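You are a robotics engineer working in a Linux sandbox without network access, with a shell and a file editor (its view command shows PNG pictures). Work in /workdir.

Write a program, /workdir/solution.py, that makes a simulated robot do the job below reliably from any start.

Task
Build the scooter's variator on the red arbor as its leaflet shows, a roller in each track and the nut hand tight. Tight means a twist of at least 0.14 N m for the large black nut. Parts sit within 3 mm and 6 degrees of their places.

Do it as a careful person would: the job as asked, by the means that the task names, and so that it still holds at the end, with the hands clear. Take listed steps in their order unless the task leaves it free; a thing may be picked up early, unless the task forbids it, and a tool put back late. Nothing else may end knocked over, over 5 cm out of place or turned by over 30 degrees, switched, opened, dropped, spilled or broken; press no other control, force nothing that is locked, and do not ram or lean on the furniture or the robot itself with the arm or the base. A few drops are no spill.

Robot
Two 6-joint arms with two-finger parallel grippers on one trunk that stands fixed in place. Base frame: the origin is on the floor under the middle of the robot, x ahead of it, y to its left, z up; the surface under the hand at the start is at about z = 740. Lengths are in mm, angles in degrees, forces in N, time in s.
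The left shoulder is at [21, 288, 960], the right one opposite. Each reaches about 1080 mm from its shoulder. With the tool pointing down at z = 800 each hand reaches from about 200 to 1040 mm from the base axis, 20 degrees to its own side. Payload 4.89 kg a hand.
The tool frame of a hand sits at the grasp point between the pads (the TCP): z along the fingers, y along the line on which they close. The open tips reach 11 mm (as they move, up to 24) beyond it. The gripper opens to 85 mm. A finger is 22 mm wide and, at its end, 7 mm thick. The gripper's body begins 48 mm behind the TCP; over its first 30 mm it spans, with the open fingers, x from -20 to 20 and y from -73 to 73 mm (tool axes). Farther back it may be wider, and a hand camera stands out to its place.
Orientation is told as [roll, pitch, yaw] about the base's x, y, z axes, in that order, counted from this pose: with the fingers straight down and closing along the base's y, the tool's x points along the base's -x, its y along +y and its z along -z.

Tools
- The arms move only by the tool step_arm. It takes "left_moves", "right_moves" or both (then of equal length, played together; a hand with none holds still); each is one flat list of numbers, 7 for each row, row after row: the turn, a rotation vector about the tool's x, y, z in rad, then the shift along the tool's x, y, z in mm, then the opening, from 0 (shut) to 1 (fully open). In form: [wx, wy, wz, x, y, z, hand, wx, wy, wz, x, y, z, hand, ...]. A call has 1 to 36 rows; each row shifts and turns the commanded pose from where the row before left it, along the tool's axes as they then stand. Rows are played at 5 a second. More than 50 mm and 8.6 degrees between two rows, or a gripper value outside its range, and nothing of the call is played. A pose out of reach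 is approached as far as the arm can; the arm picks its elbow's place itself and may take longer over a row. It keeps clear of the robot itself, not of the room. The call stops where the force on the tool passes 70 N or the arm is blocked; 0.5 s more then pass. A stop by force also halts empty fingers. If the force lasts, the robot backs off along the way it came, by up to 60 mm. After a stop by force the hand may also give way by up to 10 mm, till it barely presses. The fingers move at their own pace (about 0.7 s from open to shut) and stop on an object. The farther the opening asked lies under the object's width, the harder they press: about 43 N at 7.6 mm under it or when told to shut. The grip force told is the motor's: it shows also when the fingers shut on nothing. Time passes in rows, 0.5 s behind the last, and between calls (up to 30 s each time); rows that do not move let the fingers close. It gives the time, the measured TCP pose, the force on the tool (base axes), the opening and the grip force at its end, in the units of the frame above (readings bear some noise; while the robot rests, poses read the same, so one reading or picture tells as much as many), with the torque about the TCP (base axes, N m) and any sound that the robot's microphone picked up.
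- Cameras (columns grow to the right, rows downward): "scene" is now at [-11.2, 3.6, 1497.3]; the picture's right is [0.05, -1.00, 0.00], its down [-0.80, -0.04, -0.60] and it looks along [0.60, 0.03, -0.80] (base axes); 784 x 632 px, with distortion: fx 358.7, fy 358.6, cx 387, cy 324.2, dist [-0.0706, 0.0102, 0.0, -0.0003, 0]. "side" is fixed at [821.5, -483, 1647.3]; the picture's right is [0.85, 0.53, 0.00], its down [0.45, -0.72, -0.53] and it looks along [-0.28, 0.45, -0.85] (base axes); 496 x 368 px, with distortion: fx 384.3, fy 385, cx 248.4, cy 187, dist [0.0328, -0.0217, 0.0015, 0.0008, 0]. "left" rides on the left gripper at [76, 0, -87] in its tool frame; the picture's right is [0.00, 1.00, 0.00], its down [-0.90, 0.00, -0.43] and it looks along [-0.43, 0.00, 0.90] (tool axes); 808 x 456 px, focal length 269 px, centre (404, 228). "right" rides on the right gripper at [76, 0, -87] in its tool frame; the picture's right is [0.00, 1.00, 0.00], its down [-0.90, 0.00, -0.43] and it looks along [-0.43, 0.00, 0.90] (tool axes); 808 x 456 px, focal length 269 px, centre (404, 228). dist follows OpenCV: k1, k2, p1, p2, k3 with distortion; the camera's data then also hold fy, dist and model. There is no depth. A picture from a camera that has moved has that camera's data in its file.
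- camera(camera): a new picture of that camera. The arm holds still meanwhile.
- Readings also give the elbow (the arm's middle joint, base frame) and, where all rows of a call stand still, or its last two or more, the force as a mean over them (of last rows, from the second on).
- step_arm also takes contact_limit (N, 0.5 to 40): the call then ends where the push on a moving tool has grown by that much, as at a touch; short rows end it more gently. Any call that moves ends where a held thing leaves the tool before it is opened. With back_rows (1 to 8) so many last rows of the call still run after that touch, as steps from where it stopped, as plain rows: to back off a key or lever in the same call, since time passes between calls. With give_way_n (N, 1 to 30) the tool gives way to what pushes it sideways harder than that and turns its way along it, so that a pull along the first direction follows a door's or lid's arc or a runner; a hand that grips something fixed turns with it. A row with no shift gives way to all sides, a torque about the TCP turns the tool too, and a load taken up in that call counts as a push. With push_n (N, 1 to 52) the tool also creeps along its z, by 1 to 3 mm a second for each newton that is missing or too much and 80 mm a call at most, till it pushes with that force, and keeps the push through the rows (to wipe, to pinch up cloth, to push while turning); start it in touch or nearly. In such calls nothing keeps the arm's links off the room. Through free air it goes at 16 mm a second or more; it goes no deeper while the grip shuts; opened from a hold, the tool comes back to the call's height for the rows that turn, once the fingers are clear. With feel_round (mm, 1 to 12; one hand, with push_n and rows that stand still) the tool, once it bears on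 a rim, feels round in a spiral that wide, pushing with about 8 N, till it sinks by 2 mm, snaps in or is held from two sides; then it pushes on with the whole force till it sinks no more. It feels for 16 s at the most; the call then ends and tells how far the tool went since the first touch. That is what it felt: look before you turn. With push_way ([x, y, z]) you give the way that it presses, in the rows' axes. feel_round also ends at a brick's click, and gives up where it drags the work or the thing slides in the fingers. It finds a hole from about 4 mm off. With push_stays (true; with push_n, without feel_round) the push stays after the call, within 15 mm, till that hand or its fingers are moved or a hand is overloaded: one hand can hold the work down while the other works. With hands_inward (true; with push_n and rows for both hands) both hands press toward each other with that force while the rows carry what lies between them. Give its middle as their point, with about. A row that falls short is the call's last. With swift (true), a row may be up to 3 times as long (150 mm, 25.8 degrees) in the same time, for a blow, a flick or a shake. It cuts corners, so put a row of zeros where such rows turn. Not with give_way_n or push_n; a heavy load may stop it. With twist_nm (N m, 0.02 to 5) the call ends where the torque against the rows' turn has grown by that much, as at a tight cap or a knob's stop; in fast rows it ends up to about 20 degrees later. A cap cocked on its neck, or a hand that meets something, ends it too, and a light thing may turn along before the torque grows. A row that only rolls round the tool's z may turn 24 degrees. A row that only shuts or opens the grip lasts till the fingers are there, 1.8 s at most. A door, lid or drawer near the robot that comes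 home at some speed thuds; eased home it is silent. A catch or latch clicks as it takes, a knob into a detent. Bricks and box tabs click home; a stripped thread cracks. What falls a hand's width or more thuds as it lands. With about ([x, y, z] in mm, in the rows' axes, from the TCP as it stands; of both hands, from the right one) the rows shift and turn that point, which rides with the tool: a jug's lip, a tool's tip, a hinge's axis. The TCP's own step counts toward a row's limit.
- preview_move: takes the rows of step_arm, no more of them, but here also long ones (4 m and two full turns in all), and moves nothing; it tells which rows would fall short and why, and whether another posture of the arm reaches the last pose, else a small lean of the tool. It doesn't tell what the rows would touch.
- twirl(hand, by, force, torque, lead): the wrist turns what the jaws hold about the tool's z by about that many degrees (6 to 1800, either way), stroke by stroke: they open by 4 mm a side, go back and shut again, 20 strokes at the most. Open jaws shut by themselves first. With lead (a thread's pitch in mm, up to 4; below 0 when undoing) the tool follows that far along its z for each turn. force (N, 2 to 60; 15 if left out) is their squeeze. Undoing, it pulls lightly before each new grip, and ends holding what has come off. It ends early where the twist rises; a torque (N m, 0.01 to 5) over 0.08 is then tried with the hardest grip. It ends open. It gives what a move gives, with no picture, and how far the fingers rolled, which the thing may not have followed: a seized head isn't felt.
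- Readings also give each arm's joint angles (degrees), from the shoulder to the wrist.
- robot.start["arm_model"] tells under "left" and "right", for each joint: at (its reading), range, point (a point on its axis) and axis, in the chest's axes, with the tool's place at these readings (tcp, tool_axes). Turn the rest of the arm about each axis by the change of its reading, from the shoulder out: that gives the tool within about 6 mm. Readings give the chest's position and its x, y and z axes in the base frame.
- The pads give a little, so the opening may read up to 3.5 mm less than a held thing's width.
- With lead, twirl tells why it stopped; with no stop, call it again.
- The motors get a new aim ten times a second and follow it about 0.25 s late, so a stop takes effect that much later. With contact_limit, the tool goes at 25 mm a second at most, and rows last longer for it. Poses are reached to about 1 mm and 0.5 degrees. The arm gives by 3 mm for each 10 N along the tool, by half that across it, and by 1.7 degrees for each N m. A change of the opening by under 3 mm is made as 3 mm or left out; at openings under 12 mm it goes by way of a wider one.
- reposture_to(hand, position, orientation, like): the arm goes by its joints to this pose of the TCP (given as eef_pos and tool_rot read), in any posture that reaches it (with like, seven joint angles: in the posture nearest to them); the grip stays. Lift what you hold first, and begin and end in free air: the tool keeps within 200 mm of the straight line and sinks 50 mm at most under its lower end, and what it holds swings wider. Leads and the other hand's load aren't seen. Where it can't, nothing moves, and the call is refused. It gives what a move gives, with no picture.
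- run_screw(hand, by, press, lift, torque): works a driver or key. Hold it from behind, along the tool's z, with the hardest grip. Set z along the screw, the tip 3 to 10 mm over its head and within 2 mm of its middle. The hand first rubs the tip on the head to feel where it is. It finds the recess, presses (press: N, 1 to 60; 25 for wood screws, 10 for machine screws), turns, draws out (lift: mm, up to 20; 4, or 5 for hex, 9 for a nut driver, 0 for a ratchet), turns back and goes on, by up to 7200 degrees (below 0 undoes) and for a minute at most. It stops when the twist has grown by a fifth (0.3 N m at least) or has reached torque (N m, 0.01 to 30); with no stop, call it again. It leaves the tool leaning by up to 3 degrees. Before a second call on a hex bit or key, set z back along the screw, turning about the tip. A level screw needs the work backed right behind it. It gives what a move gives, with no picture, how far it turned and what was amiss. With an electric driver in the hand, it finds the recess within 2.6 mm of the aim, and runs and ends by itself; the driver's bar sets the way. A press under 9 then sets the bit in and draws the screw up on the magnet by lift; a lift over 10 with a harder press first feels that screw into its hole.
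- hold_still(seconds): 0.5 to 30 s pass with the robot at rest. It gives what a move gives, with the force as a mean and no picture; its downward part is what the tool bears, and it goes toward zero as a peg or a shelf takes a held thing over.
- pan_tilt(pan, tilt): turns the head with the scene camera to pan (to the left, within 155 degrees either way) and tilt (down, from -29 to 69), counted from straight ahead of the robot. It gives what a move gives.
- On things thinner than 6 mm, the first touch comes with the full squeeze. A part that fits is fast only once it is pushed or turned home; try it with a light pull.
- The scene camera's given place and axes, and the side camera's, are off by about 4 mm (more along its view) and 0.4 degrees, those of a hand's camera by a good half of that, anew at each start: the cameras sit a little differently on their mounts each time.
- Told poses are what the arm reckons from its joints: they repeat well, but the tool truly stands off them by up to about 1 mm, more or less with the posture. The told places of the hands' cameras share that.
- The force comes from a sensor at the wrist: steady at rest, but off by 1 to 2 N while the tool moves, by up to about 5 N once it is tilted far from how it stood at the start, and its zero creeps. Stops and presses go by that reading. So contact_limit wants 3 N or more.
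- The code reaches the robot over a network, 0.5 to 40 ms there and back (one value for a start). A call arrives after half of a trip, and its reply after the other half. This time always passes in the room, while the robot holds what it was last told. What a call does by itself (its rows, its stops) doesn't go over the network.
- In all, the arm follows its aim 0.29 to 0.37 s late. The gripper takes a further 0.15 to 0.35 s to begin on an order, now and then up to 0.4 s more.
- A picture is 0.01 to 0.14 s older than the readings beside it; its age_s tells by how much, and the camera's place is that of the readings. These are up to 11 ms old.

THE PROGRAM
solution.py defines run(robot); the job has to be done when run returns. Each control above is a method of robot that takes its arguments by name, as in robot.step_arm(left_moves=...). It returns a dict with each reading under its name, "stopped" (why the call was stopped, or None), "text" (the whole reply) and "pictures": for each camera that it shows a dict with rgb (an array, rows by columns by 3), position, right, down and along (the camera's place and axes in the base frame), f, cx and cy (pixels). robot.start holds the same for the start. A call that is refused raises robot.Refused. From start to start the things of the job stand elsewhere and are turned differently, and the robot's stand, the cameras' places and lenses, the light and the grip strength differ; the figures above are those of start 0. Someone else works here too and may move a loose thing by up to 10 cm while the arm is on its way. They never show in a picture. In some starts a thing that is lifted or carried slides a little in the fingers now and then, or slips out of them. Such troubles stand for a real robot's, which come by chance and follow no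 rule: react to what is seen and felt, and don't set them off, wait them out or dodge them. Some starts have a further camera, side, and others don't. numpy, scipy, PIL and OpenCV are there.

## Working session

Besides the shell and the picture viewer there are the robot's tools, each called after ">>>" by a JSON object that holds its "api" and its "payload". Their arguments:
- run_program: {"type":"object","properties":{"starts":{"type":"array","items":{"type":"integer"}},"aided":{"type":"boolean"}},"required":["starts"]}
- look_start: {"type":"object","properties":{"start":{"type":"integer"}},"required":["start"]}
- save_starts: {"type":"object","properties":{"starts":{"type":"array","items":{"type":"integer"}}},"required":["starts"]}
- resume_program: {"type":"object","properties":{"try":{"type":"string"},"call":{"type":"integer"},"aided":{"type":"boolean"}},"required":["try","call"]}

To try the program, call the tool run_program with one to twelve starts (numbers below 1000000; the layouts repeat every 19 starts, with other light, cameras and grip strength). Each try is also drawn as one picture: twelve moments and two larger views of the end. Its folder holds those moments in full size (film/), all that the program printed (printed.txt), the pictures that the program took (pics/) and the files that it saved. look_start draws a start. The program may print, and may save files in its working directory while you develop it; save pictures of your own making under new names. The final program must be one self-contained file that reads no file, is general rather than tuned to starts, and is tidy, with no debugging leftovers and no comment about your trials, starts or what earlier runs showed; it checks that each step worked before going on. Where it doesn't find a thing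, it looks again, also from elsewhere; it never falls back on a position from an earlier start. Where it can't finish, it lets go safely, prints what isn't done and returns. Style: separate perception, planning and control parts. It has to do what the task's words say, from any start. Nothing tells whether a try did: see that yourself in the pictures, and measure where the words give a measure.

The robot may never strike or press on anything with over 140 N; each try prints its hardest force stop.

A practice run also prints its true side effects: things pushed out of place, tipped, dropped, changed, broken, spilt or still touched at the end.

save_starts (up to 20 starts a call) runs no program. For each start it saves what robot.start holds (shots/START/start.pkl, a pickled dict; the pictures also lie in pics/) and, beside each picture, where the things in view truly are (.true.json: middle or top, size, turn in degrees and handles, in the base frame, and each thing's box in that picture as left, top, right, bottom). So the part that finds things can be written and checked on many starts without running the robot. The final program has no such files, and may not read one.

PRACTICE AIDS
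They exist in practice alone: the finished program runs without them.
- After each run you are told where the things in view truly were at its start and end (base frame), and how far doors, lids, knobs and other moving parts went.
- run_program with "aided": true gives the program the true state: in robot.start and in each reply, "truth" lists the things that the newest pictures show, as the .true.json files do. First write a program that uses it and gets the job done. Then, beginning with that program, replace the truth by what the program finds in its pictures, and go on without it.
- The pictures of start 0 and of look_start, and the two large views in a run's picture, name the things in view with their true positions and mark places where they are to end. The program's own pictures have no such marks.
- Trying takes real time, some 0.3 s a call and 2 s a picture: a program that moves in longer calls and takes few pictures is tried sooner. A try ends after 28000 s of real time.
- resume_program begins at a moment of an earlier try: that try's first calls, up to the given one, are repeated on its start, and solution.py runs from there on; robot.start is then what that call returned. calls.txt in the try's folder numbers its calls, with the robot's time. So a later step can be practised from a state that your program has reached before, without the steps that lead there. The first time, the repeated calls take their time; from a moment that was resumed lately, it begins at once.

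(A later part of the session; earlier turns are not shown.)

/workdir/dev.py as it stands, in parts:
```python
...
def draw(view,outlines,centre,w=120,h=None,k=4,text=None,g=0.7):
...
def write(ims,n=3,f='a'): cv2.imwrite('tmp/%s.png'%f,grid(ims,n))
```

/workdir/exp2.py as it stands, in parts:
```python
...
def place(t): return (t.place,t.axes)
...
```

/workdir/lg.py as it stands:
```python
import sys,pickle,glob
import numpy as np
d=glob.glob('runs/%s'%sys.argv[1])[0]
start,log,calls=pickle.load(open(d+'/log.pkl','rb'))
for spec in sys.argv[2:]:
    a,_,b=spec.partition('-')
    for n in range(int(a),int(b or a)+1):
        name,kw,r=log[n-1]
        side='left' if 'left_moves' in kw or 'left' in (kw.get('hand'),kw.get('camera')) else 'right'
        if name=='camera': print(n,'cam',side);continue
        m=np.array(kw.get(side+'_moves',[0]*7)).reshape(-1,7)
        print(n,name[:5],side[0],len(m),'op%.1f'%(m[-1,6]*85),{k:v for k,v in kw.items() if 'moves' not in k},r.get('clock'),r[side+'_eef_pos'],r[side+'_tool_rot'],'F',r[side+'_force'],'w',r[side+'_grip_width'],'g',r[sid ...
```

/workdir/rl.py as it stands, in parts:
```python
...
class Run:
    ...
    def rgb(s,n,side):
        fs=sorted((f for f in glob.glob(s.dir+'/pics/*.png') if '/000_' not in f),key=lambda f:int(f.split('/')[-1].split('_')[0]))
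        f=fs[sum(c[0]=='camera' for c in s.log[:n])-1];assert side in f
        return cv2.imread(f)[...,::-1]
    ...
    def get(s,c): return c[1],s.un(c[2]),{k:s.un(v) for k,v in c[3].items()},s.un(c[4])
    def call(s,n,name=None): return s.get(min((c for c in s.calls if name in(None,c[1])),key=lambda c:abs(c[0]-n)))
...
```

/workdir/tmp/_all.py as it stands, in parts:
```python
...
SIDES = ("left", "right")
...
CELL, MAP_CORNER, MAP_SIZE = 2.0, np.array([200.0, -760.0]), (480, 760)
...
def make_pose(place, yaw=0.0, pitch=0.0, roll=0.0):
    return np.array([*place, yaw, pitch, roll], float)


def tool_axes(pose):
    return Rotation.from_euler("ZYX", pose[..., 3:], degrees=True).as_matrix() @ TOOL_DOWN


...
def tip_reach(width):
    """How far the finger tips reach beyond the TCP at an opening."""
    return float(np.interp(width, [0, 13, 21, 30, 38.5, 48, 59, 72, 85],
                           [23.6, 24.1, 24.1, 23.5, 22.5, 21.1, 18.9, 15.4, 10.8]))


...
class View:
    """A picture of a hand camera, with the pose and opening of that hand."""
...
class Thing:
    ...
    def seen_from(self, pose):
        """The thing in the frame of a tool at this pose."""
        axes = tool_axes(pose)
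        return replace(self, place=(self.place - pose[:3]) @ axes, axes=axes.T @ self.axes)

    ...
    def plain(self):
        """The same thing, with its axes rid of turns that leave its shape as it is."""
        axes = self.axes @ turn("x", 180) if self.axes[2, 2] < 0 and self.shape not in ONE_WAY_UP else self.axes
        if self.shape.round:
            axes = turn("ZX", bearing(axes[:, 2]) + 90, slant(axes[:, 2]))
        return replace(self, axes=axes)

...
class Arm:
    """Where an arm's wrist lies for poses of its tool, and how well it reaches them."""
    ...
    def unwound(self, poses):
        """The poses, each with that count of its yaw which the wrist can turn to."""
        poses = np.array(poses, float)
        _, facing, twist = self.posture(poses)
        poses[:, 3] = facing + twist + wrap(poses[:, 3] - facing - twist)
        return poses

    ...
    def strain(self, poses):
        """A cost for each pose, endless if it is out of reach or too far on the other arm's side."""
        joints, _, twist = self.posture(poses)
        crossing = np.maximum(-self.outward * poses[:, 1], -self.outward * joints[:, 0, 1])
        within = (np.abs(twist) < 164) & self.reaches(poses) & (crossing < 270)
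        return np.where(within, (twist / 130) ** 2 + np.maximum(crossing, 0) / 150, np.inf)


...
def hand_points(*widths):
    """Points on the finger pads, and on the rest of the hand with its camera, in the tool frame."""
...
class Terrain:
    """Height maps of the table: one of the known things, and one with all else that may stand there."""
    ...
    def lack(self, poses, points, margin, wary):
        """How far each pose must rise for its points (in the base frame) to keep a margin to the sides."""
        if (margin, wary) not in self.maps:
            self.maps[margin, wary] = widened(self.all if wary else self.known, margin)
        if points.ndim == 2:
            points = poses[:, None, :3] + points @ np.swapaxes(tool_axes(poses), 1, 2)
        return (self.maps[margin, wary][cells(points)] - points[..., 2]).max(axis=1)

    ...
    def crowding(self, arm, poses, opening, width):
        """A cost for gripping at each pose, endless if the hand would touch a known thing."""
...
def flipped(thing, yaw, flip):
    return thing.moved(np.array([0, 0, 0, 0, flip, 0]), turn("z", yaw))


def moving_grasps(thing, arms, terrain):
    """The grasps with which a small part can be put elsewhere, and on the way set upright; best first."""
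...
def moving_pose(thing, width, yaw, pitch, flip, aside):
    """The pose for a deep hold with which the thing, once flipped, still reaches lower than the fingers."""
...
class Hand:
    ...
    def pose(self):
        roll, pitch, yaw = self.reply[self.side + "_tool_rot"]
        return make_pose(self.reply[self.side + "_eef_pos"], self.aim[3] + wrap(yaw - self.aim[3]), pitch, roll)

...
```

```bash
cd /workdir; cat > tr.sh <<'E'
#!/bin/bash
# tr.sh RUN from to [width] [exclude]
grep -v "${5:-feel_down\|pinch\|in_fingers\|propped  -> None}" runs/$1/trace.txt | awk -F'[# ]' "\$2>=$2 && \$2<=$3" | cut -c1-${4:-170}
E
chmod +x tr.sh; ./tr.sh 025_start15 170 220 170 zzz; python3 lg.py 025_start15 200-208;  grep -n DROP runs/025_start2/trace.txt
```

```text
#170   in_fingers  -> <piece [657.7, 122.8, 758.9] y-145.3 l0.1 s0.77 ~ide piece[-0.3, -0.2, -0.1] y-145 t0> w18.8 in tool [0.2, -0.3, 21.8]
#171 put_down [0]
#173   feel_down [766.3] -> 3.0 [492.7, 199.6, 769.3, -15.5, -19.8, -0.2] F[-0.6, 0.5, 0.2] w18.8
#182   examine [[612.5, 268.6, 756.4]] -> <face [612.8, 268.7, 757.0] y-0.2 l0.1 s0.83 ~lley face[0.8, -0.3, 0.0] y-108 t0> 
#182 pick [{l [612.9, 268.7, 791.7, -3.0, 0.1] w30/44 c0.0 f0}]
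#189   feel_down [791.7] -> -0.0 [613.0, 268.7, 791.7, -3.1, 0.2, -0.1] F[-0.8, 0.4, 0.4] w43.9
#190   pinch [29.5] -> True 
#193   pinch [29.5] -> True 
#195   in_fingers  -> <face [613.0, 268.7, 756.9] y99.7 l0.1 s0.86 ~lley face[1.0, -0.3, -0.1] y-108 t0> w31.4 in tool [-0.4, 0.1, 34.7]
#198 DROP pulley face 9 [627.0, 84.7, 942.5, -21.5, 0.1, -0.2]
#199 SETBACK the pulley face has slipped
#200   STOP stopped in row 5 (left hand): the force on the tool passed its limit at 89 N (the readings are from after the 
#201 SETBACK the left arm did not get there
#203   STOP stopped in row 4 (left hand): the held thing left the tool; the commanded pose is now the measured one
#203 SETBACK the left arm did not get there
#205   STOP stopped in row 4 (left hand): the held thing left the tool; the commanded pose is now the measured one
#205 SETBACK the left arm did not get there
#207 SETBACK the left arm did not get there
#208   STOP stopped in row 3 (left hand): the force on the tool passed its limit at 85 N (the readings are from after the 
#209 SETBACK the left arm did not get there
#211 SETBACK the left arm did not get there
#212   STOP stopped in row 3 (left hand): the force on the tool passed its limit at 107 N (the readings are from after the
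#213 SETBACK the left arm did not get there
#215 SETBACK the left arm did not get there
#216   STOP stopped in row 4 (left hand): the held thing left the tool; the commanded pose is now the measured one
#217 SETBACK the left arm did not get there
200 step_ l 5 op85.0 {} 319.3 [630.0, 75.3, 883.9] [1.6, -1.4, -15.0] F [-1.2, -3.0, 5.2] w 85.5 g 0.2 stopped in row 5 (left hand): the force on the tool passed its limit at 89 N (the readings 
201 step_ l 6 op85.0 {} 321.1 [626.4, 86.1, 942.5] [-1.0, 0.1, -21.7] F [0.2, 0.0, -0.1] w 85.1 g 0.1  
202 step_ l 5 op85.0 {} 323.0 [628.0, 82.4, 873.7] [-0.3, -0.9, -14.9] F [-6.4, 1.0, 55.1] w 86.8 g 4.0  
203 step_ l 6 op85.0 {} 324.1 [627.0, 85.8, 907.4] [-0.7, 0.6, -15.0] F [-0.1, 0.5, 0.2] w 85.1 g 0.0 stopped in row 4 (left hand): the held thing left the tool; the commanded pose is now the  
204 step_ l 4 op85.0 {} 325.5 [628.3, 82.0, 873.6] [0.3, -1.0, -15.0] F [-10.5, 0.0, 53.2] w 86.8 g 4.1  
205 step_ l 4 op85.0 {} 326.5 [626.7, 86.6, 883.5] [-0.4, 1.0, -15.2] F [-0.6, -0.9, -0.3] w 85.1 g 0.3 stopped in row 4 (left hand): the held thing left the tool; the commanded pose is now the  
206 step_ l 3 op85.0 {} 327.8 [627.9, 82.3, 873.6] [0.1, -1.0, -15.1] F [-9.2, -0.7, 51.3] w 86.8 g 3.5  
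207 step_ l 2 op85.0 {} 328.7 [627.6, 82.5, 873.6] [0.3, 0.3, -15.4] F [-3.5, -13.5, 30.0] w 86.8 g 4.0  
208 step_ l 3 op85.0 {} 330.1 [629.7, 81.9, 874.5] [0.3, -1.1, -14.8] F [-1.9, -0.8, 5.8] w 86.5 g 2.8 stopped in row 3 (left hand): the force on the tool passed its limit at 85 N (the readings 
24:#174 DROP pulley face 6 [620.1, 19.3, 940.4, -22.3, 0.3, 0.0]
```

```bash
cd /workdir; ./tr.sh 025_start2 174 420 | head -40; echo; ./tr.sh 025_start5 1040 1140; echo; ./tr.sh 025_start13 380 425; echo;  ./tr.sh 025_start20 380 560 | grep -v check_hold
```

```text
#174 DROP pulley face 6 [620.1, 19.3, 940.4, -22.3, 0.3, 0.0]
#175 SETBACK the pulley face has slipped
#182   read_stack  -> [] []
#198   read_stack  -> [] []
#198   stray_on_stack  -> None 
#198 survey_table []
#246   examine [[710.4, -550.6, 756.7]] -> None 
#246 SETBACK the pulley face is not where it was
#246 survey_table []
#293   examine [[711.5, -552.8, 757.4]] -> None 
#293 SETBACK the pulley face is not where it was
#293 survey_table []
#340   examine [[718.0, -559.6, 757.0]] -> None 
#340 SETBACK the pulley face is not where it was
#340 survey_table []
#387   examine [[713.9, -552.6, 756.9]] -> None 
#387 SETBACK the pulley face is not where it was
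#387 survey_table []

#1049   read_stack  -> [] [<gear [635.0, -11.4, 858.0] y170.6 l0.1 s0.65 ~rter gear[0.0, -0.4, -0.0] y56 t0>]
#1049 do_step [washer]
#1056   examine [[727.5, -267.9, 759.8]] -> <washer [727.7, -267.9, 760.0] y-3.6 l0.0 s0.75 ~ld washer[-0.3, 0.1, -0.0] y-93 t0> 
#1056 pick [{r [727.7, -267.9, 783.2, -0.6, -0.0] w26/36 c2.2 f0}]
#1073 DROP gold washer 10 [633.7, -10.6, 909.6, 24.6, 0.3, -0.5]
#1074 SETBACK the gold washer has slipped
#1081   read_stack  -> [] []
#1093   read_stack  -> [] []
#1093   stray_on_stack  -> None 
#1093 survey_table []
#1139   examine [[731.3, -166.2]] -> None 

#380 DROP roller 5 [650.2, -39.6, 927.6, 35.2, 0.6, 0.0]
#381 SETBACK the roller has slipped
#387   read_stack  -> [] [<cup [627.7, -38.3, 831.4] y-170.1 l0.1 s0.62 ~oller cup[0.7, -0.3, 0.4] y160 t0>]
#399   read_stack  -> [] [<cup [627.8, -38.3, 831.4] y-170.0 l0.2 s0.61 ~oller cup[0.8, -0.3, 0.4] y160 t0>]
#399   stray_on_stack  -> <roller [614.2, -75.7, 832.0] y13.4 l12.2 s0.58 ~er weight[1.2, -0.7, 0.0] y179 t79> 
#406   examine [[614.2, -75.7, 832.0]] -> <roller [613.4, -74.4, 833.1] y24.3 l0.0 s0.50 ~er weight[0.4, 0.6, 1.1] y179 t79> 
#406 SETBACK there is no way to take the roller
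#414   examine [[613.4, -74.4, 833.1]] -> <roller [613.6, -74.6, 832.4] y24.2 l0.0 s0.48 ~er weight[0.6, 0.4, 0.4] y179 t79> 
#414 SETBACK there is no way to take the roller
#421   examine [[613.6, -74.6, 832.4]] -> <roller [613.6, -74.6, 832.4] y22.7 l0.0 s0.48 ~er weight[0.6, 0.4, 0.4] y179 t79> 
#421 SETBACK there is no way to take the roller

#384   examine [[625.7, -307.6, 758.5]] -> <roller [625.6, -307.5, 758.7] y0.4 l0.0 s0.67 ~er weight[-0.4, -0.5, -0.3] y0 t90> 
#384 pick [{r [625.6, -307.5, 783.3, 0.4, 0.0] w14/28 c0.0 f0}]
#397 DROP roller 11 [600.1, -83.0, 920.3, 29.8, 0.3, 0.1]
#398 SETBACK the roller has slipped
#404   read_stack  -> [] [<roller [651.0, -45.3, 830.4] y30.7 l0.2 s0.53> <cup [625.8, -60.0, 831.1] y-179.1 l0.3 s0.63>]
#416   read_stack  -> [] [<roller [651.2, -45.2, 830.1] y30.7 l0.4 s0.53> <cup [625.8, -60.1, 831.0] y-179.0 l0.2 s0.62>]
#416   stray_on_stack  -> None 
#423   examine [[575.8, -307.6, 758.6]] -> <roller [575.6, -307.6, 758.7] y0.9 l0.0 s0.68> 
#423 pick [{r [575.6, -307.6, 783.3, 0.9, 0.0] w14/28 c0.0 f0}]
#447   read_stack  -> [] [<roller [599.8, -74.3, 830.8] y-151.8 l1.3 s0.54> <roller [650.1, -45.4, 830.7] y28.8 l0.0 s0.52> <cup [625.0, -59.9, 831.3] y-179.5 l0.2 s0.61>
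#459   read_stack  -> [] [<roller [599.6, -74.4, 830.8] y-150.6 l0.3 s0.56> <roller [650.1, -45.5, 830.4] y29.4 l0.8 s0.52> <cup [624.8, -59.8, 831.2] y-179.5 l0.2 s0.62>
#459   stray_on_stack  -> None 
#465   examine [[626.2, -377.5, 758.8]] -> <roller [626.4, -377.5, 758.5] y0.1 l0.0 s0.68> 
#465 pick [{r [626.4, -377.5, 783.1, 0.1, 0.0] w14/28 c0.0 f0}]
#490   read_stack  -> [] [<roller [598.7, -73.4, 830.5] y-158.6 l0.9 s0.53> <roller [648.9, -76.5, 831.0] y-36.5 l0.4 s0.62> <roller [651.0, -48.3, 830.8] y28.0 l0.9 s0.5
#502   read_stack  -> [] [<roller [598.6, -73.7, 830.5] y-158.0 l0.3 s0.56> <roller [649.7, -77.2, 830.5] y-35.7 l0.9 s0.63> <roller [650.9, -48.6, 830.6] y28.2 l0.6 s0.5
#502   stray_on_stack  -> None 
#508   examine [[576.2, -377.7, 759.0]] -> <roller [576.1, -377.7, 758.9] y2.0 l0.0 s0.68> 
#508 pick [{r [576.1, -377.7, 783.5, 2.0, 0.0] w14/28 c0.0 f0}]
#535   read_stack  -> [] [<roller [599.1, -74.6, 830.5] y-148.1 l0.3 s0.53> <roller [648.8, -73.2, 831.0] y-32.6 l0.1 s0.62> <roller [648.2, -44.6, 830.6] y30.5 l1.0 s0.5
#547   read_stack  -> [] [<roller [598.8, -74.8, 830.2] y-149.9 l1.1 s0.57> <roller [649.4, -73.6, 830.6] y-31.6 l0.2 s0.59> <roller [648.2, -44.6, 830.5] y30.0 l1.5 s0.5
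#547   stray_on_stack  -> <roller [592.8, -39.2, 845.9] y-31.1 l2.7 s0.46> 
#555   examine [[592.8, -39.2, 845.9]] -> <roller [597.9, -46.4, 832.2] y149.2 l0.1 s0.57> 
#555 SETBACK there is no way to take the roller
```

```bash
cd /workdir; cat > pv.py <<'E'
# pv.py RUN:n[:x,y,z] ...  crops of the pictures at (or before) call n
from rl import *
ims=[];Rs={}
W=int(os.environ.get('W',300))
for a in sys.argv[1:]:
    r,n,*p=a.split(':');n=int(n);R=Rs.setdefault(r,Run(r))
    while R.log[n-1][0]!='camera': n-=1
    side=R.log[n-1][1]['camera'];pic=dict(R.log[n-1][2]['pictures'][side]);pic['rgb']=R.rgb(n,side)
    q=R.log[n-2][2];pose=make_pose(q[side+'_eef_pos'],*q[side+'_tool_rot'][::-1])
    v=View(pic,pose,q[side+'_grip_width'])
    c=eval(p[0]) if p else (404,228)
    ims.append(draw(v,[],c,W,W,max(1,round(450/W)) if W<=225 else 1.5,'%s #%d y%d'%(r[-4:],n,pose[3])))
write(ims,int(os.environ.get('N',3)))
E
cat mont.py | head -30
```

```text
import pickle,cv2,numpy as np
def crop(im,cx,cy,w,h,k):
    M=np.array([[k,0,-(cx-w/2)*k],[0,k,-(cy-h/2)*k]],float)
    return cv2.warpAffine(im,M,(int(w*k),int(h*k)),flags=cv2.INTER_CUBIC)
def grid(ims,n):
    h=max(i.shape[0] for i in ims);w=max(i.shape[1] for i in ims)
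    ims=[cv2.copyMakeBorder(i if i.ndim==3 else cv2.cvtColor(i,cv2.COLOR_GRAY2BGR),0,h-i.shape[0],0,w-i.shape[1],0) for i in ims]
    while len(ims)%n: ims.append(ims[0]*0)
    return np.vstack([np.hstack(ims[i:i+n]) for i in range(0,len(ims),n)])
def load(f):
    r=pickle.load(open(f,'rb'));return list(r['pictures'].values())[0]
def gam(im,g=0.7): return (255*(im/255.)**g).astype(np.uint8)
def data(run):
    d=pickle.load(open(f'runs/{run}/data.pkl','rb'))
    for p in d['pics'].values(): p['rgb']=cv2.imdecode(p['rgb'],1)
    return d
def bgr(p): return p['rgb'][::-1,::-1,::-1].copy()
```

```bash
cd /workdir; ./tr.sh 025_start5 1140 1175 | head -6; python3 pv.py 025_start2:182:609,109,765 025_start5:1180:669,-89,747 025_start13:406:613,-75,832 025_start20:555:598,-46,832 025_start20:416:598,-46,832 025_start19:1324:551,3,757
```

```text
#1146   examine [[726.5, -269.6]] -> None 
#1153   examine [[664.0, -92.0]] -> <washer [668.7, -87.8, 744.1] y-0.0 l17.8 s0.72 ~ld washer[-0.3, 1.2, -2.9] y-163 t30> 
#1161   examine [[668.7, -87.8, 744.1]] -> <washer [668.7, -88.2, 744.5] y0.1 l19.9 s0.71 ~ld washer[-0.3, 0.8, -2.5] y-163 t30> 
#1161 SETBACK there is no way to take the gold washer
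#1169   examine [[668.7, -88.2, 744.5]] -> <washer [668.6, -88.4, 744.8] y0.8 l19.7 s0.75 ~ld washer[-0.4, 0.6, -2.2] y-163 t30> 
#1169 SETBACK there is no way to take the gold washer
```

View /workdir/tmp/a.png

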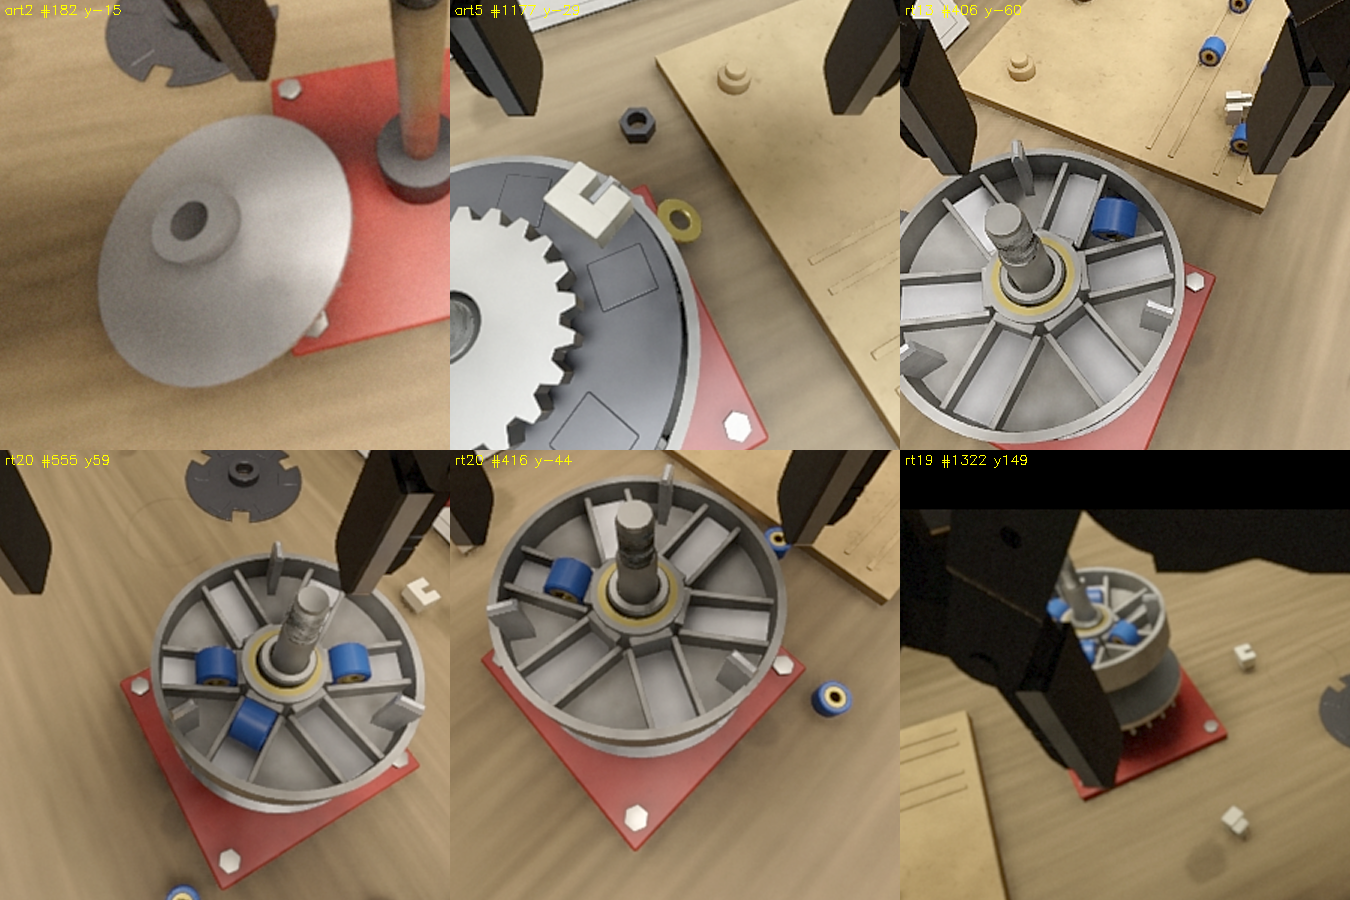

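```bash
cd /workdir; ./tr.sh 025_start20 520 548 420 zzz; grep "DROP\|SETBACK" runs/025_start18/trace.txt runs/025_start22/trace.txt | cut -d: -f2| cut -c1-80; 
```

```text
#523   check_hold  -> [0.0 0.0] <roller [599.9, -43.2, 855.2] y145.3 l0.0 s0.75>
#526   feel_down [859.5] -> -0.1 [599.8, -43.3, 859.4, -34.7, 0.3, -0.7] F[1.3, 0.0, 0.9] w14.1
#535   read_stack  -> [] [<roller [599.1, -74.6, 830.5] y-148.1 l0.3 s0.53> <roller [648.8, -73.2, 831.0] y-32.6 l0.1 s0.62> <roller [648.2, -44.6, 830.6] y30.5 l1.0 s0.52> <roller [595.1, -43.4, 830.9] y146.5 l0.4 s0.64> <cup [623.9, -60.0, 831.2] y-179.4 l0.3 s0.60>]
#547   read_stack  -> [] [<roller [598.8, -74.8, 830.2] y-149.9 l1.1 s0.57> <roller [649.4, -73.6, 830.6] y-31.6 l0.2 s0.59> <roller [648.2, -44.6, 830.5] y30.0 l1.5 s0.50> <roller [598.5, -45.6, 830.4] y151.0 l1.9 s0.61> <cup [623.7, -60.0, 831.2] y-179.3 l0.3 s0.60>]
#547   stray_on_stack  -> <roller [592.8, -39.2, 845.9] y-31.1 l2.7 s0.46> 
#176 DROP pulley face 5 [661.9, 60.0, 944.1, -16.7, -0.1, 0.1]
#177 SETBACK the pulley face has slipped
#326 DROP drive sleeve 3 [759.5, 19.0, 886.3, -17.4, -0.2, 0.1]
#327 SETBACK the drive sleeve has slipped
#503 DROP roller 13 [651.0, -3.6, 890.1, 69.3, 0.2, -0.1]
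#504 SETBACK the roller has slipped
#792 DROP roller 1 [548.5, -0.5, 874.8, 44.8, 0.0, -0.3]
#793 SETBACK the roller has slipped
#912 DROP ramp plate 1 [748.0, 336.4, 839.9, 12.6, 0.0, -0.2]
#913 SETBACK the ramp plate has slipped
#970 SETBACK the slide piece is not where it was
#991 DROP slide piece 9 [749.3, -30.3, 863.8, -9.3, -0.4, -0.1]
#992 SETBACK the slide piece has slipped
#1059 SETBACK the slide piece does not go in
#1090 SETBACK the slide piece is not where it was
#1335 SETBACK the slide piece could not be set ready
#1460 SETBACK the slide piece could not be set ready
#1583 SETBACK the slide piece could not be set ready
#1704 SETBACK the slide piece could not be set ready
#1825 SETBACK the slide piece could not be set ready
#1948 SETBACK the slide piece could not be set ready
#2070 SETBACK the slide piece could not be set ready
#258 DROP drive sleeve 28 [599.6, -46.0, 926.0, 26.6, 0.0, 0.0]
#259 SETBACK the drive sleeve has slipped
#399 DROP roller cup 2 [457.4, 122.4, 858.9, -35.1, -0.1, 0.0]
#400 SETBACK the roller cup has slipped
#638 SETBACK the roller has slipped
#894 SETBACK the ramp plate does not go in
#969 DROP slide piece 31 [619.2, -6.6, 928.2, 62.8, 0.0, -0.1]
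#970 SETBACK the slide piece has slipped
#1052 DROP slide piece 7 [619.0, -6.6, 894.3, 62.8, 0.1, -0.4]
#1053 SETBACK the slide piece has slipped
#1132 SETBACK the slide piece is not where it was
#1312 SETBACK the slide piece could not be set ready
#1434 SETBACK the slide piece could not be set ready
#1559 SETBACK the slide piece could not be set ready
#1684 SETBACK the slide piece could not be set ready
#1808 SETBACK the slide piece could not be set ready
#1932 SETBACK the slide piece could not be set ready
#2055 SETBACK the slide piece could not be set ready
#2180 SETBACK the slide piece could not be set ready
```

```bash
cd /workdir; ./tr.sh 025_start18 905 1270 200 "pinch\|propped  -> None" | grep -v "feel_down.* -> -\?0\." | head -90
```

```text
#909   in_fingers  -> <plate [774.3, 420.9, 745.5] y28.3 l0.1 s0.70 ~amp plate[-0.7, -1.1, -0.5] y-2 t0> w26.4 in tool [0.1, -0.1, 22.0]
#912 DROP ramp plate 1 [748.0, 336.4, 839.9, 12.6, 0.0, -0.2]
#913 SETBACK the ramp plate has slipped
#920   read_stack  -> [] [<plate [660.6, 60.7, 846.4] y163.4 l2.4 s0.45 ~oller cup[-2.4, 0.7, 15.4] y-78 t0>]
#920 do_step [piece]
#927   examine [[824.2, 76.6, 747.7]] -> <piece [823.9, 76.8, 747.8] y15.0 l0.0 s0.61 ~ide piece[-0.1, -0.2, -1.2] y14 t0> 
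#927 pick [{l [823.9, 76.8, 772.7, 15.0, -0.0] w19/33 c0.1 f0}]
#936   in_fingers  -> <piece [823.5, 76.8, 747.8] y15.0 l0.0 s0.53 ~ide piece[-0.5, -0.2, -1.2] y15 t0> w19.1 in tool [-0.5, 0.2, 25.2]
#940   check_hold  -> [0.2 0.0] <piece [670.1, 18.7, 869.7] y-76.5 l0.5 s0.55 ~ide piece[0.1, 0.7, -0.3] y-77 t1>
#942   feel_down [869.9] -> 1.1 [670.0, 19.3, 871.0, -76.5, -0.1, -0.6] F[-0.4, 0.3, -0.1] w19.1
#951   read_stack  -> [] [<plate [660.8, 61.4, 846.4] y159.1 l2.5 s0.44 ~oller cup[-2.2, 1.4, 15.4] y-78 t0>]
#963   read_stack  -> [] [<plate [660.8, 61.0, 846.1] y165.6 l2.8 s0.43 ~oller cup[-2.2, 1.0, 15.1] y-78 t0>]
#963   stray_on_stack  -> <piece [666.7, 24.5, 845.5] y-70.9 l61.4 s0.49 ~ide piece[-4.3, 8.5, 9.5] y-80 t10> 
#970   examine [[666.7, 24.5, 845.5]] -> None 
#970 SETBACK the slide piece is not where it was
#978   examine [[806.0, -144.8, 758.7]] -> <piece [806.0, -144.7, 758.7] y-61.5 l0.0 s0.55 ~ide piece[-0.0, 0.3, -0.3] y-62 t0> 
#978 pick [{r [806.0, -144.7, 783.5, -61.5, 0.0] w19/33 c0.3 f0}]
#988   in_fingers  -> <piece [806.4, -144.6, 758.7] y-61.0 l0.0 s0.56 ~ide piece[0.4, 0.4, -0.3] y-62 t0> w19.1 in tool [0.4, 0.0, 25.5]
#991 DROP slide piece 9 [749.3, -30.3, 863.8, -9.3, -0.4, -0.1]
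#992 SETBACK the slide piece has slipped
#999   read_stack  -> [] [<plate [661.3, 61.4, 846.7] y164.1 l2.9 s0.45 ~oller cup[-1.7, 1.4, 15.7] y-78 t0>]
#1011   read_stack  -> [] [<plate [660.9, 61.2, 846.7] y158.5 l3.2 s0.38 ~oller cup[-2.1, 1.2, 15.7] y-78 t0>]
#1011   stray_on_stack  -> None 
#1017   examine [[572.5, -253.0, 748.4]] -> <piece [572.3, -253.3, 748.6] y104.0 l0.0 s0.58 ~ide piece[0.3, -0.3, -0.4] y104 t0> 
#1017 pick [{r [572.3, -253.3, 773.4, -76.0, -0.0] w19/33 c0.4 f0}]
#1027   in_fingers  -> <piece [573.1, -253.6, 748.6] y104.4 l0.0 s0.73 ~ide piece[0.1, -0.6, -0.4] y105 t0> w18.8 in tool [-0.2, 0.1, 24.8]
#1032   check_hold  -> [0.4 0.0] <piece [665.9, 19.1, 868.9] y-81.7 l0.1 s0.50 ~ide piece[-0.1, 0.1, -0.1] y-82 t0>
#1035   feel_down [870.4] -> 6.0 [667.8, 18.4, 876.4, 98.3, -0.1, 0.0] F[2.6, 0.5, 0.2] w18.8
#1038   feel_down [870.4] -> 4.6 [667.8, 19.7, 875.0, 98.3, -0.1, 0.1] F[1.0, -0.2, 0.7] w18.8
#1041   feel_down [870.4] -> 4.7 [667.9, 17.8, 875.1, 98.3, -0.1, 0.1] F[1.2, -0.9, 0.9] w18.8
#1044   feel_down [870.4] -> 4.4 [668.6, 18.8, 874.8, 98.3, -0.1, 0.1] F[2.2, -0.3, 1.0] w18.8
#1047   feel_down [870.4] -> 4.1 [666.8, 18.1, 874.5, 98.3, -0.1, 0.1] F[1.6, -1.4, 1.0] w18.8
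#1050   feel_down [870.4] -> 4.5 [669.1, 19.5, 874.9, 98.3, -0.1, 0.0] F[1.7, -0.6, 0.3] w18.8
#1053   feel_down [870.4] -> 6.4 [666.3, 18.6, 876.8, 98.3, 0.1, 0.0] F[1.5, 0.0, 0.6] w18.8
#1056   feel_down [870.4] -> 3.5 [668.7, 17.3, 873.9, 98.6, -0.1, 0.1] F[1.5, -0.4, 0.3] w18.8
#1059   feel_down [870.4] -> 3.6 [667.0, 17.1, 874.0, 98.6, -0.1, 0.1] F[1.8, -0.6, 1.0] w18.8
#1059 SETBACK the slide piece does not go in
#1060 put_down []
#1062   feel_down [770.7] -> 2.5 [518.7, 17.7, 773.2, 28.6, -0.2, 0.0] F[1.9, -0.6, -0.4] w18.8
#1071   read_stack  -> [] [<plate [661.2, 63.8, 846.9] y168.3 l3.0 s0.38 ~oller cup[-0.8, 1.8, 15.9] y-75 t0>]
#1083   read_stack  -> [] [<plate [660.3, 63.1, 846.9] y162.0 l3.3 s0.38 ~oller cup[-1.7, 1.1, 15.9] y-75 t0>]
#1083   stray_on_stack  -> None 
#1090   examine [[518.6, 18.0, 748.3]] -> None 
#1090 SETBACK the slide piece is not where it was
#1090 survey_table []
#1136   examine [[470.0, -10.0]] -> <piece [467.9, -12.0, 747.2] y-147.8 l98.0 s0.45 ~ide piece[-1.1, -1.0, 0.2] y-145 t90> 
#1143   examine [[810.0, 0.0]] -> <piece [807.1, -1.9, 748.4] y67.5 l89.9 s0.57 ~ide piece[-0.9, 0.1, -0.6] y68 t90> 
#1152   examine [[696.0, -346.0]] -> None 
#1160   examine [[634.0, -348.0]] -> None 
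#1168   examine [[700.0, -408.0]] -> None 
#1176   examine [[908.0, -472.0]] -> None 
#1186   examine [[712.0, -578.0]] -> None 
#1194   examine [[690.0, -544.0]] -> None 
#1203   examine [[800.0, -760.0]] -> None 
#1211   examine [[678.0, -576.0]] -> None 
#1219   examine [[807.1, -1.9, 748.4]] -> <piece [808.0, -1.9, 749.7] y67.6 l90.0 s0.59 ~ide piece[-0.0, 0.1, 0.7] y68 t90> 
#1219 pick [{r [808.0, -1.9, 770.8, -22.4, 0.0] w14/28 c12.1 f0}]
#1229   in_fingers  -> <piece [808.2, -2.1, 749.7] y67.8 l90.0 s0.56 ~ide piece[0.2, -0.1, -0.3] y68 t90> w14.5 in tool [-1.2, 0.2, 20.3]
#1230 put_down [0]
#1232   feel_down [766.8] -> 3.3 [806.2, 21.2, 770.1, 18.0, -0.1, -0.1] F[1.5, -0.1, -0.7] w14.5
#1240   examine [[807.3, 21.7, 749.8]] -> <piece [806.2, 22.1, 750.0] y107.9 l90.0 s0.56 ~ide piece[-0.8, 0.1, 1.0] y108 t90> 
#1240 pick [{r [806.2, 22.1, 771.1, 17.9, 0.0] w14/28 c12.1 f0}]
#1250   in_fingers  -> <piece [806.5, 22.2, 750.0] y108.1 l90.0 s0.54 ~ide piece[-0.5, 0.2, 0.0] y108 t90> w14.5 in tool [-0.2, 0.1, 21.3]
#1251 put_down [0]
#1253   feel_down [767.8] -> 3.5 [808.3, 21.8, 771.3, 18.1, -0.1, -0.1] F[1.2, -0.1, 0.0] w14.5
#1261   examine [[808.5, 21.9, 750.0]] -> <piece [808.3, 21.7, 749.8] y107.1 l90.0 s0.52 ~ide piece[-0.7, -0.3, 0.8] y108 t90> 
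#1261 pick [{r [808.3, 21.7, 770.9, 17.1, 0.0] w14/28 c12.1 f0}]
#1270   in_fingers  -> <piece [808.5, 22.6, 749.8] y107.2 l90.0 s0.55 ~ide piece[-0.5, -0.4, -0.2] y108 t90> w14.5 in tool [-0.0, 0.2, 21.0]
```

```bash
cd /workdir; ./tr.sh 025_start22 628 640 200 zzz; ./tr.sh 025_start22 838 950 150 "pinch" | awk 'NR<12 || NR>26';  ./tr.sh 025_start22 1052 1250 200 "pinch\|propped  -> None" | grep -v "feel_down.* -> -\?0\." | head -60
```

```text
#632   feel_down [782.8] -> -0.7 [653.4, -363.2, 782.1, 10.6, 0.0, 0.2] F[0.0, -0.4, -0.2] w27.6
#633   pinch [14.0] -> True 
#635   in_fingers  -> <roller [654.1, -363.2, 758.2] y-169.4 l0.0 s0.75 ~er weight[0.1, -0.2, -0.8] y18 t89> w14.1 in tool [-0.7, -0.2, 23.8]
#637   STOP stopped in row 19 (right hand): the held thing left the tool; the commanded pose is now the measured one
#638 SETBACK the roller has slipped
#839   feel_down [869.0] -> 12.7 [599.9, -46.2, 881.7, 35.1, -0.3, 0.7] F[0.6, 5.2, -1.6] w24.9
#844   feel_down [869.0] -> 17.0 [598.7, -45.6, 886.0, 35.1, -1.0, 0.3] F[1.1, 0.6, -1.3] w24.9
#849   feel_down [869.0] -> 19.2 [599.1, -45.9, 888.2, 39.9, -0.6, 0.2] F[0.5, 0.7, -1.5] w24.9
#854   feel_down [869.0] -> 6.2 [599.3, -45.5, 875.2, 30.2, -0.6, 0.2] F[0.8, 0.1, -1.4] w24.9
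#857   feel_down [869.0] -> 10.6 [599.3, -45.7, 879.6, 45.0, -0.5, 0.3] F[0.7, 0.1, -2.2] w24.9
#862   feel_down [869.0] -> 12.5 [599.4, -45.9, 881.5, 25.2, -0.7, 0.3] F[3.9, 1.5, -2.4] w24.9
#867   feel_down [869.0] -> 18.0 [597.0, -46.9, 887.0, 34.8, -1.1, -0.1] F[1.4, 0.4, -2.3] w24.9
#872   feel_down [869.0] -> 22.0 [601.5, -45.5, 891.0, 34.9, 0.3, 0.0] F[-6.3, -0.3, 1.9] w24.9
#877   feel_down [869.0] -> 25.1 [599.4, -48.5, 894.1, 34.9, -0.9, 0.3] F[-0.4, 3.1, -1.5] w24.9
#881   feel_down [869.0] -> 24.2 [599.2, -43.8, 893.2, 35.0, -0.4, -0.3] F[0.1, -1.0, -1.0] w24.9
#884   feel_down [869.0] -> 21.8 [597.5, -47.2, 890.8, 34.9, -0.3, 0.3] F[0.4, -0.2, 0.2] w24.9
#950 do_step [piece]
#1052 DROP slide piece 7 [619.0, -6.6, 894.3, 62.8, 0.1, -0.4]
#1053 SETBACK the slide piece has slipped
#1060   read_stack  -> [] [<plate [599.8, -45.3, 846.5] y-176.9 l0.3 s0.64 ~amp plate[-0.2, -0.3, -0.5] y-87 t0>]
#1072   read_stack  -> [] [<plate [599.8, -45.3, 846.6] y-177.1 l0.2 s0.63 ~amp plate[-0.2, -0.3, -0.4] y-87 t0>]
#1072   stray_on_stack  -> None 
#1078   examine [[458.4, -318.0, 747.8]] -> <piece [458.5, -317.8, 748.0] y-37.7 l0.0 s0.72 ~ide piece[-0.5, 0.2, -1.0] y-38 t0> 
#1078 pick [{r [458.5, -317.8, 772.8, -37.7, -0.0] w19/33 c0.1 f0}]
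#1088   in_fingers  -> <piece [458.4, -317.5, 748.0] y-37.8 l0.0 s0.44 ~ide piece[-0.6, 0.5, -1.0] y-38 t0> w18.8 in tool [0.6, 0.3, 25.0]
#1092   check_hold  -> [0.1 0.0] <piece [620.4, -7.1, 868.4] y62.9 l0.2 s0.55 ~ide piece[-0.6, -0.1, -0.6] y63 t0>
#1095   feel_down [869.6] -> 13.0 [620.2, -6.2, 882.6, 62.9, 0.1, -0.4] F[0.1, -0.4, 2.1] w18.8
#1098   feel_down [869.6] -> 13.4 [619.4, -7.3, 883.0, 62.9, 0.0, -0.4] F[1.2, 1.1, 1.9] w18.8
#1101   feel_down [869.6] -> 13.1 [620.7, -5.1, 882.7, 62.9, 0.1, -0.4] F[0.1, 0.0, 1.2] w18.8
#1113   read_stack  -> [] [<piece [619.0, -6.3, 844.7] y63.4 l0.2 s0.71 ~ide piece[-0.0, 0.7, -1.3] y63 t0> <plate [599.5, -45.7, 846.4] y-176.2 l0.4 s0.62 ~amp plate[-0.5, 0.3, -0.6] y-86 t0>]
#1125   read_stack  -> [] [<piece [618.9, -6.5, 844.6] y62.7 l0.4 s0.69 ~ide piece[-0.1, 0.5, -1.4] y63 t0> <plate [599.6, -45.9, 846.3] y-176.4 l0.4 s0.66 ~amp plate[-0.4, 0.1, -0.7] y-86 t0>]
#1125   stray_on_stack  -> None 
#1132   examine [[769.5, -366.5, 757.9]] -> None 
#1132 SETBACK the slide piece is not where it was
#1132 survey_table []
#1178   examine [[704.0, 186.0]] -> <piece [704.0, 186.0, 748.8] y66.3 l90.0 s0.53 ~ide piece[-1.0, 1.0, -0.2] y68 t90> 
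#1185   examine [[736.0, -322.0]] -> <piece [737.7, -321.4, 757.6] y108.7 l0.0 s0.59 ~ide piece[-0.3, 0.6, -1.4] y109 t0> 
#1192   examine [[704.0, 186.0, 748.8]] -> <piece [703.6, 185.8, 749.3] y68.0 l90.1 s0.55 ~ide piece[-1.4, 0.8, 0.3] y68 t90> 
#1192 pick [{l [703.6, 185.8, 770.4, -22.0, 0.0] w14/28 c12.0 f0}]
#1204   in_fingers  -> <piece [704.0, 186.6, 749.3] y68.2 l90.1 s0.59 ~ide piece[-1.0, 0.6, -0.7] y68 t90> w14.4 in tool [-0.1, 0.2, 22.0]
#1205 put_down [0]
#1207   feel_down [768.5] -> 2.7 [718.7, 118.3, 771.2, -11.9, -0.3, 0.4] F[-0.1, -0.2, 2.1] w14.4
#1215   examine [[719.0, 118.6, 749.2]] -> <piece [719.0, 118.4, 748.8] y77.5 l90.0 s0.60 ~ide piece[0.0, 0.4, -0.2] y78 t90> 
#1215 pick [{l [719.0, 118.4, 769.9, -12.5, 0.0] w14/28 c12.0 f0}]
#1226   in_fingers  -> <piece [719.0, 118.6, 748.8] y77.7 l90.0 s0.54 ~ide piece[0.0, 0.6, -1.2] y78 t90> w14.4 in tool [-0.3, 0.4, 21.5]
#1227 put_down [0]
#1229   feel_down [768.0] -> 2.2 [719.5, 117.5, 770.2, -12.3, -0.1, 0.2] F[-0.3, -0.6, 2.0] w14.4
#1237   examine [[719.9, 117.9, 748.7]] -> <piece [719.7, 117.3, 749.2] y76.7 l90.0 s0.60 ~ide piece[-0.3, 0.3, 0.2] y78 t90> 
#1237 pick [{l [719.7, 117.3, 770.3, -13.3, 0.0] w14/28 c12.0 f0}]
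#1246   in_fingers  -> <piece [719.2, 117.7, 749.2] y76.7 l90.0 s0.61 ~ide piece[-0.8, 0.7, -0.8] y77 t90> w14.4 in tool [0.3, 0.4, 21.3]
#1247 put_down [0]
#1249   feel_down [767.8] -> 2.6 [720.1, 117.1, 770.4, -13.3, -0.3, 0.2] F[-0.1, -0.1, 1.7] w14.4
```

```bash
cd /workdir; cat t20.py; ./tr.sh 025_start22 812 839 200 "zzz"; ./tr.sh 025_start22 884 950 200 "zzz"; cat > t25.py <<'E'
from rl import *
R=Run('025_start22')
_,a,k,t=R.call(1215,'recognised');t=t.plain();print(t.axes.round(2))
T=Terrain([],np.zeros(MAP_SIZE,np.float32));arms=[Arm(R.start,s) for s in SIDES]
for g in moving_grasps(t,arms,T)[:3]: print(g.side,g.pose.round(1),g.cost,g.flip)
for angle in(90,270):
  for pitch,flip in((-35,90),(55,-90)):
    yaw=t.yaw+angle;print(angle,pitch,flipped(t,yaw,flip).lean)
    p=moving_pose(t,14,yaw,pitch,flip,0)[None];pads=hand_points(28,14)[0];l=T.lack(p,pads,2,False);p[:,2]+=np.maximum(l+1,0)
    print(p.round(1),l,tip_reach(14)-t.seen_from(p[0]).place[2],t.place[2] - p[:, 2] - (pads @ tool_axes(p)[:, 2].T).min(axis=0),[ (a.strain(a.unwound(p)),T.crowding(a,a.unwound(p),28,14)) for a in arms])
E
python3 t25.py
```

```text
from rl import *
R=Run('022_start2')
arms=[Arm(R.start,s) for s in SIDES]
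ter=Terrain([],np.zeros(MAP_SIZE,np.float32))
places=[np.array([460.,58])]
for sh in TUMBLING:
  for i,rest in enumerate(sh.rests):
    o=[]
    for yaw in (0,50,100,150,200,250,300):
        t=Thing(sh,np.array([460,58,TABLE+rest.height-0.5]),turn('z',yaw)@turn('xy',2,-3)@rest.axes).plain()
        g=moving_grasps(t,arms,ter)[0]
        hold=t.seen_from(g.pose);arm=arms[SIDES.index(g.side)]
        att=flipped(t,g.pose[3],g.flip).settled()
        p=table_pose(arm,ter,places,hold,att,g.width)
        o.append('c%.1f p%d f%d>l%.0f%s'%(g.cost,g.pose[4],g.flip,att.lean,'' if p is not None else ' NOPLACE'))
    print(sh.name[-6:],i,'|'.join(o),hold.place.round(1))
#812   feel_down [869.0] -> 9.3 [598.4, -46.1, 878.3, 35.4, -0.4, 0.4] F[3.0, -0.6, -1.6] w26.4
#817   feel_down [869.0] -> 10.5 [600.8, -45.1, 879.5, 35.5, -0.2, 0.6] F[-3.3, -0.8, -1.1] w24.9
#822   feel_down [869.0] -> 14.3 [599.7, -46.4, 883.3, 35.6, -1.1, 0.7] F[0.1, 0.8, -2.3] w24.9
#826   feel_down [869.0] -> 17.2 [599.4, -45.1, 886.2, 35.6, -0.4, 0.6] F[0.6, 0.7, -1.9] w24.9
#830   feel_down [869.0] -> 21.5 [598.6, -47.0, 890.5, 35.6, -0.8, 0.7] F[2.0, 3.7, -1.1] w24.9
#834   feel_down [869.0] -> 10.5 [600.8, -45.0, 879.5, 35.6, -0.4, 0.6] F[0.3, 0.3, 2.0] w24.9
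#839   feel_down [869.0] -> 12.7 [599.9, -46.2, 881.7, 35.1, -0.3, 0.7] F[0.6, 5.2, -1.6] w24.9
#884   feel_down [869.0] -> 21.8 [597.5, -47.2, 890.8, 34.9, -0.3, 0.3] F[0.4, -0.2, 0.2] w24.9
#887   feel_down [869.0] -> 22.0 [600.3, -44.1, 891.0, 34.9, -0.2, 0.3] F[0.0, -0.1, 0.8] w24.9
#890   feel_down [869.0] -> 21.9 [600.7, -47.4, 890.9, 34.9, -0.2, 0.3] F[-0.1, 0.1, 0.9] w24.9
#894   feel_down [869.0] -> 23.9 [597.4, -44.7, 892.9, 34.9, -0.2, 0.0] F[0.7, -0.9, -1.6] w24.9
#894 SETBACK the ramp plate does not go in
#895 put_down []
#897   feel_down [765.1] -> 3.4 [449.7, -35.4, 768.5, 34.9, -0.2, 0.0] F[0.1, 0.3, -1.0] w24.9
#906   read_stack  -> [] [<plate [597.5, -44.3, 846.1] y-143.2 l1.8 s0.43 ~oller cup[-1.5, 1.7, 15.1] y-82 t0>]
#918   read_stack  -> [] []
#924   examine [[450.1, -34.9, 746.2]] -> <plate [450.2, -35.1, 745.4] y72.5 l0.2 s0.73 ~amp plate[0.2, -0.1, -0.6] y-78 t0> 
#924 pick [{r [450.3, -35.1, 767.8, 32.5, 0.1] w26/40 c0.0 f0}]
#931   feel_down [767.8] -> 0.0 [450.4, -35.1, 767.8, 32.5, -0.2, 0.0] F[-0.1, 0.2, 0.5] w40.5
#932   pinch [26.3] -> True 
#934   in_fingers  -> <plate [449.9, -35.5, 745.5] y69.8 l0.2 s0.74 ~amp plate[-0.1, -0.5, -0.5] y-80 t0> w24.9 in tool [0.7, -0.0, 22.2]
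#938   check_hold  -> [0.1 0.1] <plate [599.4, -46.2, 896.0] y62.8 l0.2 s0.67 ~amp plate[-0.6, -0.2, -0.0] y-87 t0>
#942   feel_down [868.8] -> 0.5 [600.1, -44.9, 869.3, 25.4, -0.4, -0.1] F[-0.6, 1.2, 1.4] w24.9
#950   read_stack  -> [] [<plate [599.9, -45.2, 846.5] y-176.8 l0.5 s0.68 ~amp plate[-0.1, -0.2, -0.5] y-87 t0>]
#950 do_step [piece]
[[ 0.22 -0.    0.98]
 [ 0.98  0.   -0.22]
 [-0.    1.    0.  ]]
left [719.  118.4 769.9 -12.5   0.    0. ] 12.000121495221471 0
left [ 719.   118.4  769.9 -102.5    0.     0. ] 12.47085774003383 0
left [719.  118.4 769.9  77.5   0.    0. ] 12.50114914673778 0
90 -35 0.031483322833514245
[[733.7 115.1 767.1 167.5 -35.    0. ]] [-0.00903639] 0.4801102004476938 [7.77583332] [(array([inf]), array([0.])), (array([inf]), array([0.]))]
90 55 179.9685166771665
[[702.1 122.2 763.8 167.5  55.    0. ]] [1.95556847] 1.2952713257198596 [7.77583332] [(array([inf]), array([0.])), (array([2.27928088]), array([0.]))]
270 -35 179.9685166771665
[[705.3 121.5 767.1 347.5 -35.    0. ]] [-0.00903639] 1.0547581389097083 [7.77583332] [(array([0.00013015]), array([0.])), (array([1.13023569]), array([0.]))]
270 55 0.031483322833514245
[[736.9 114.4 763.8 347.5  55.    0. ]] [1.95556847] 0.4745890178267693 [7.77583332] [(array([inf]), array([0.])), (array([inf]), array([0.]))]
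```

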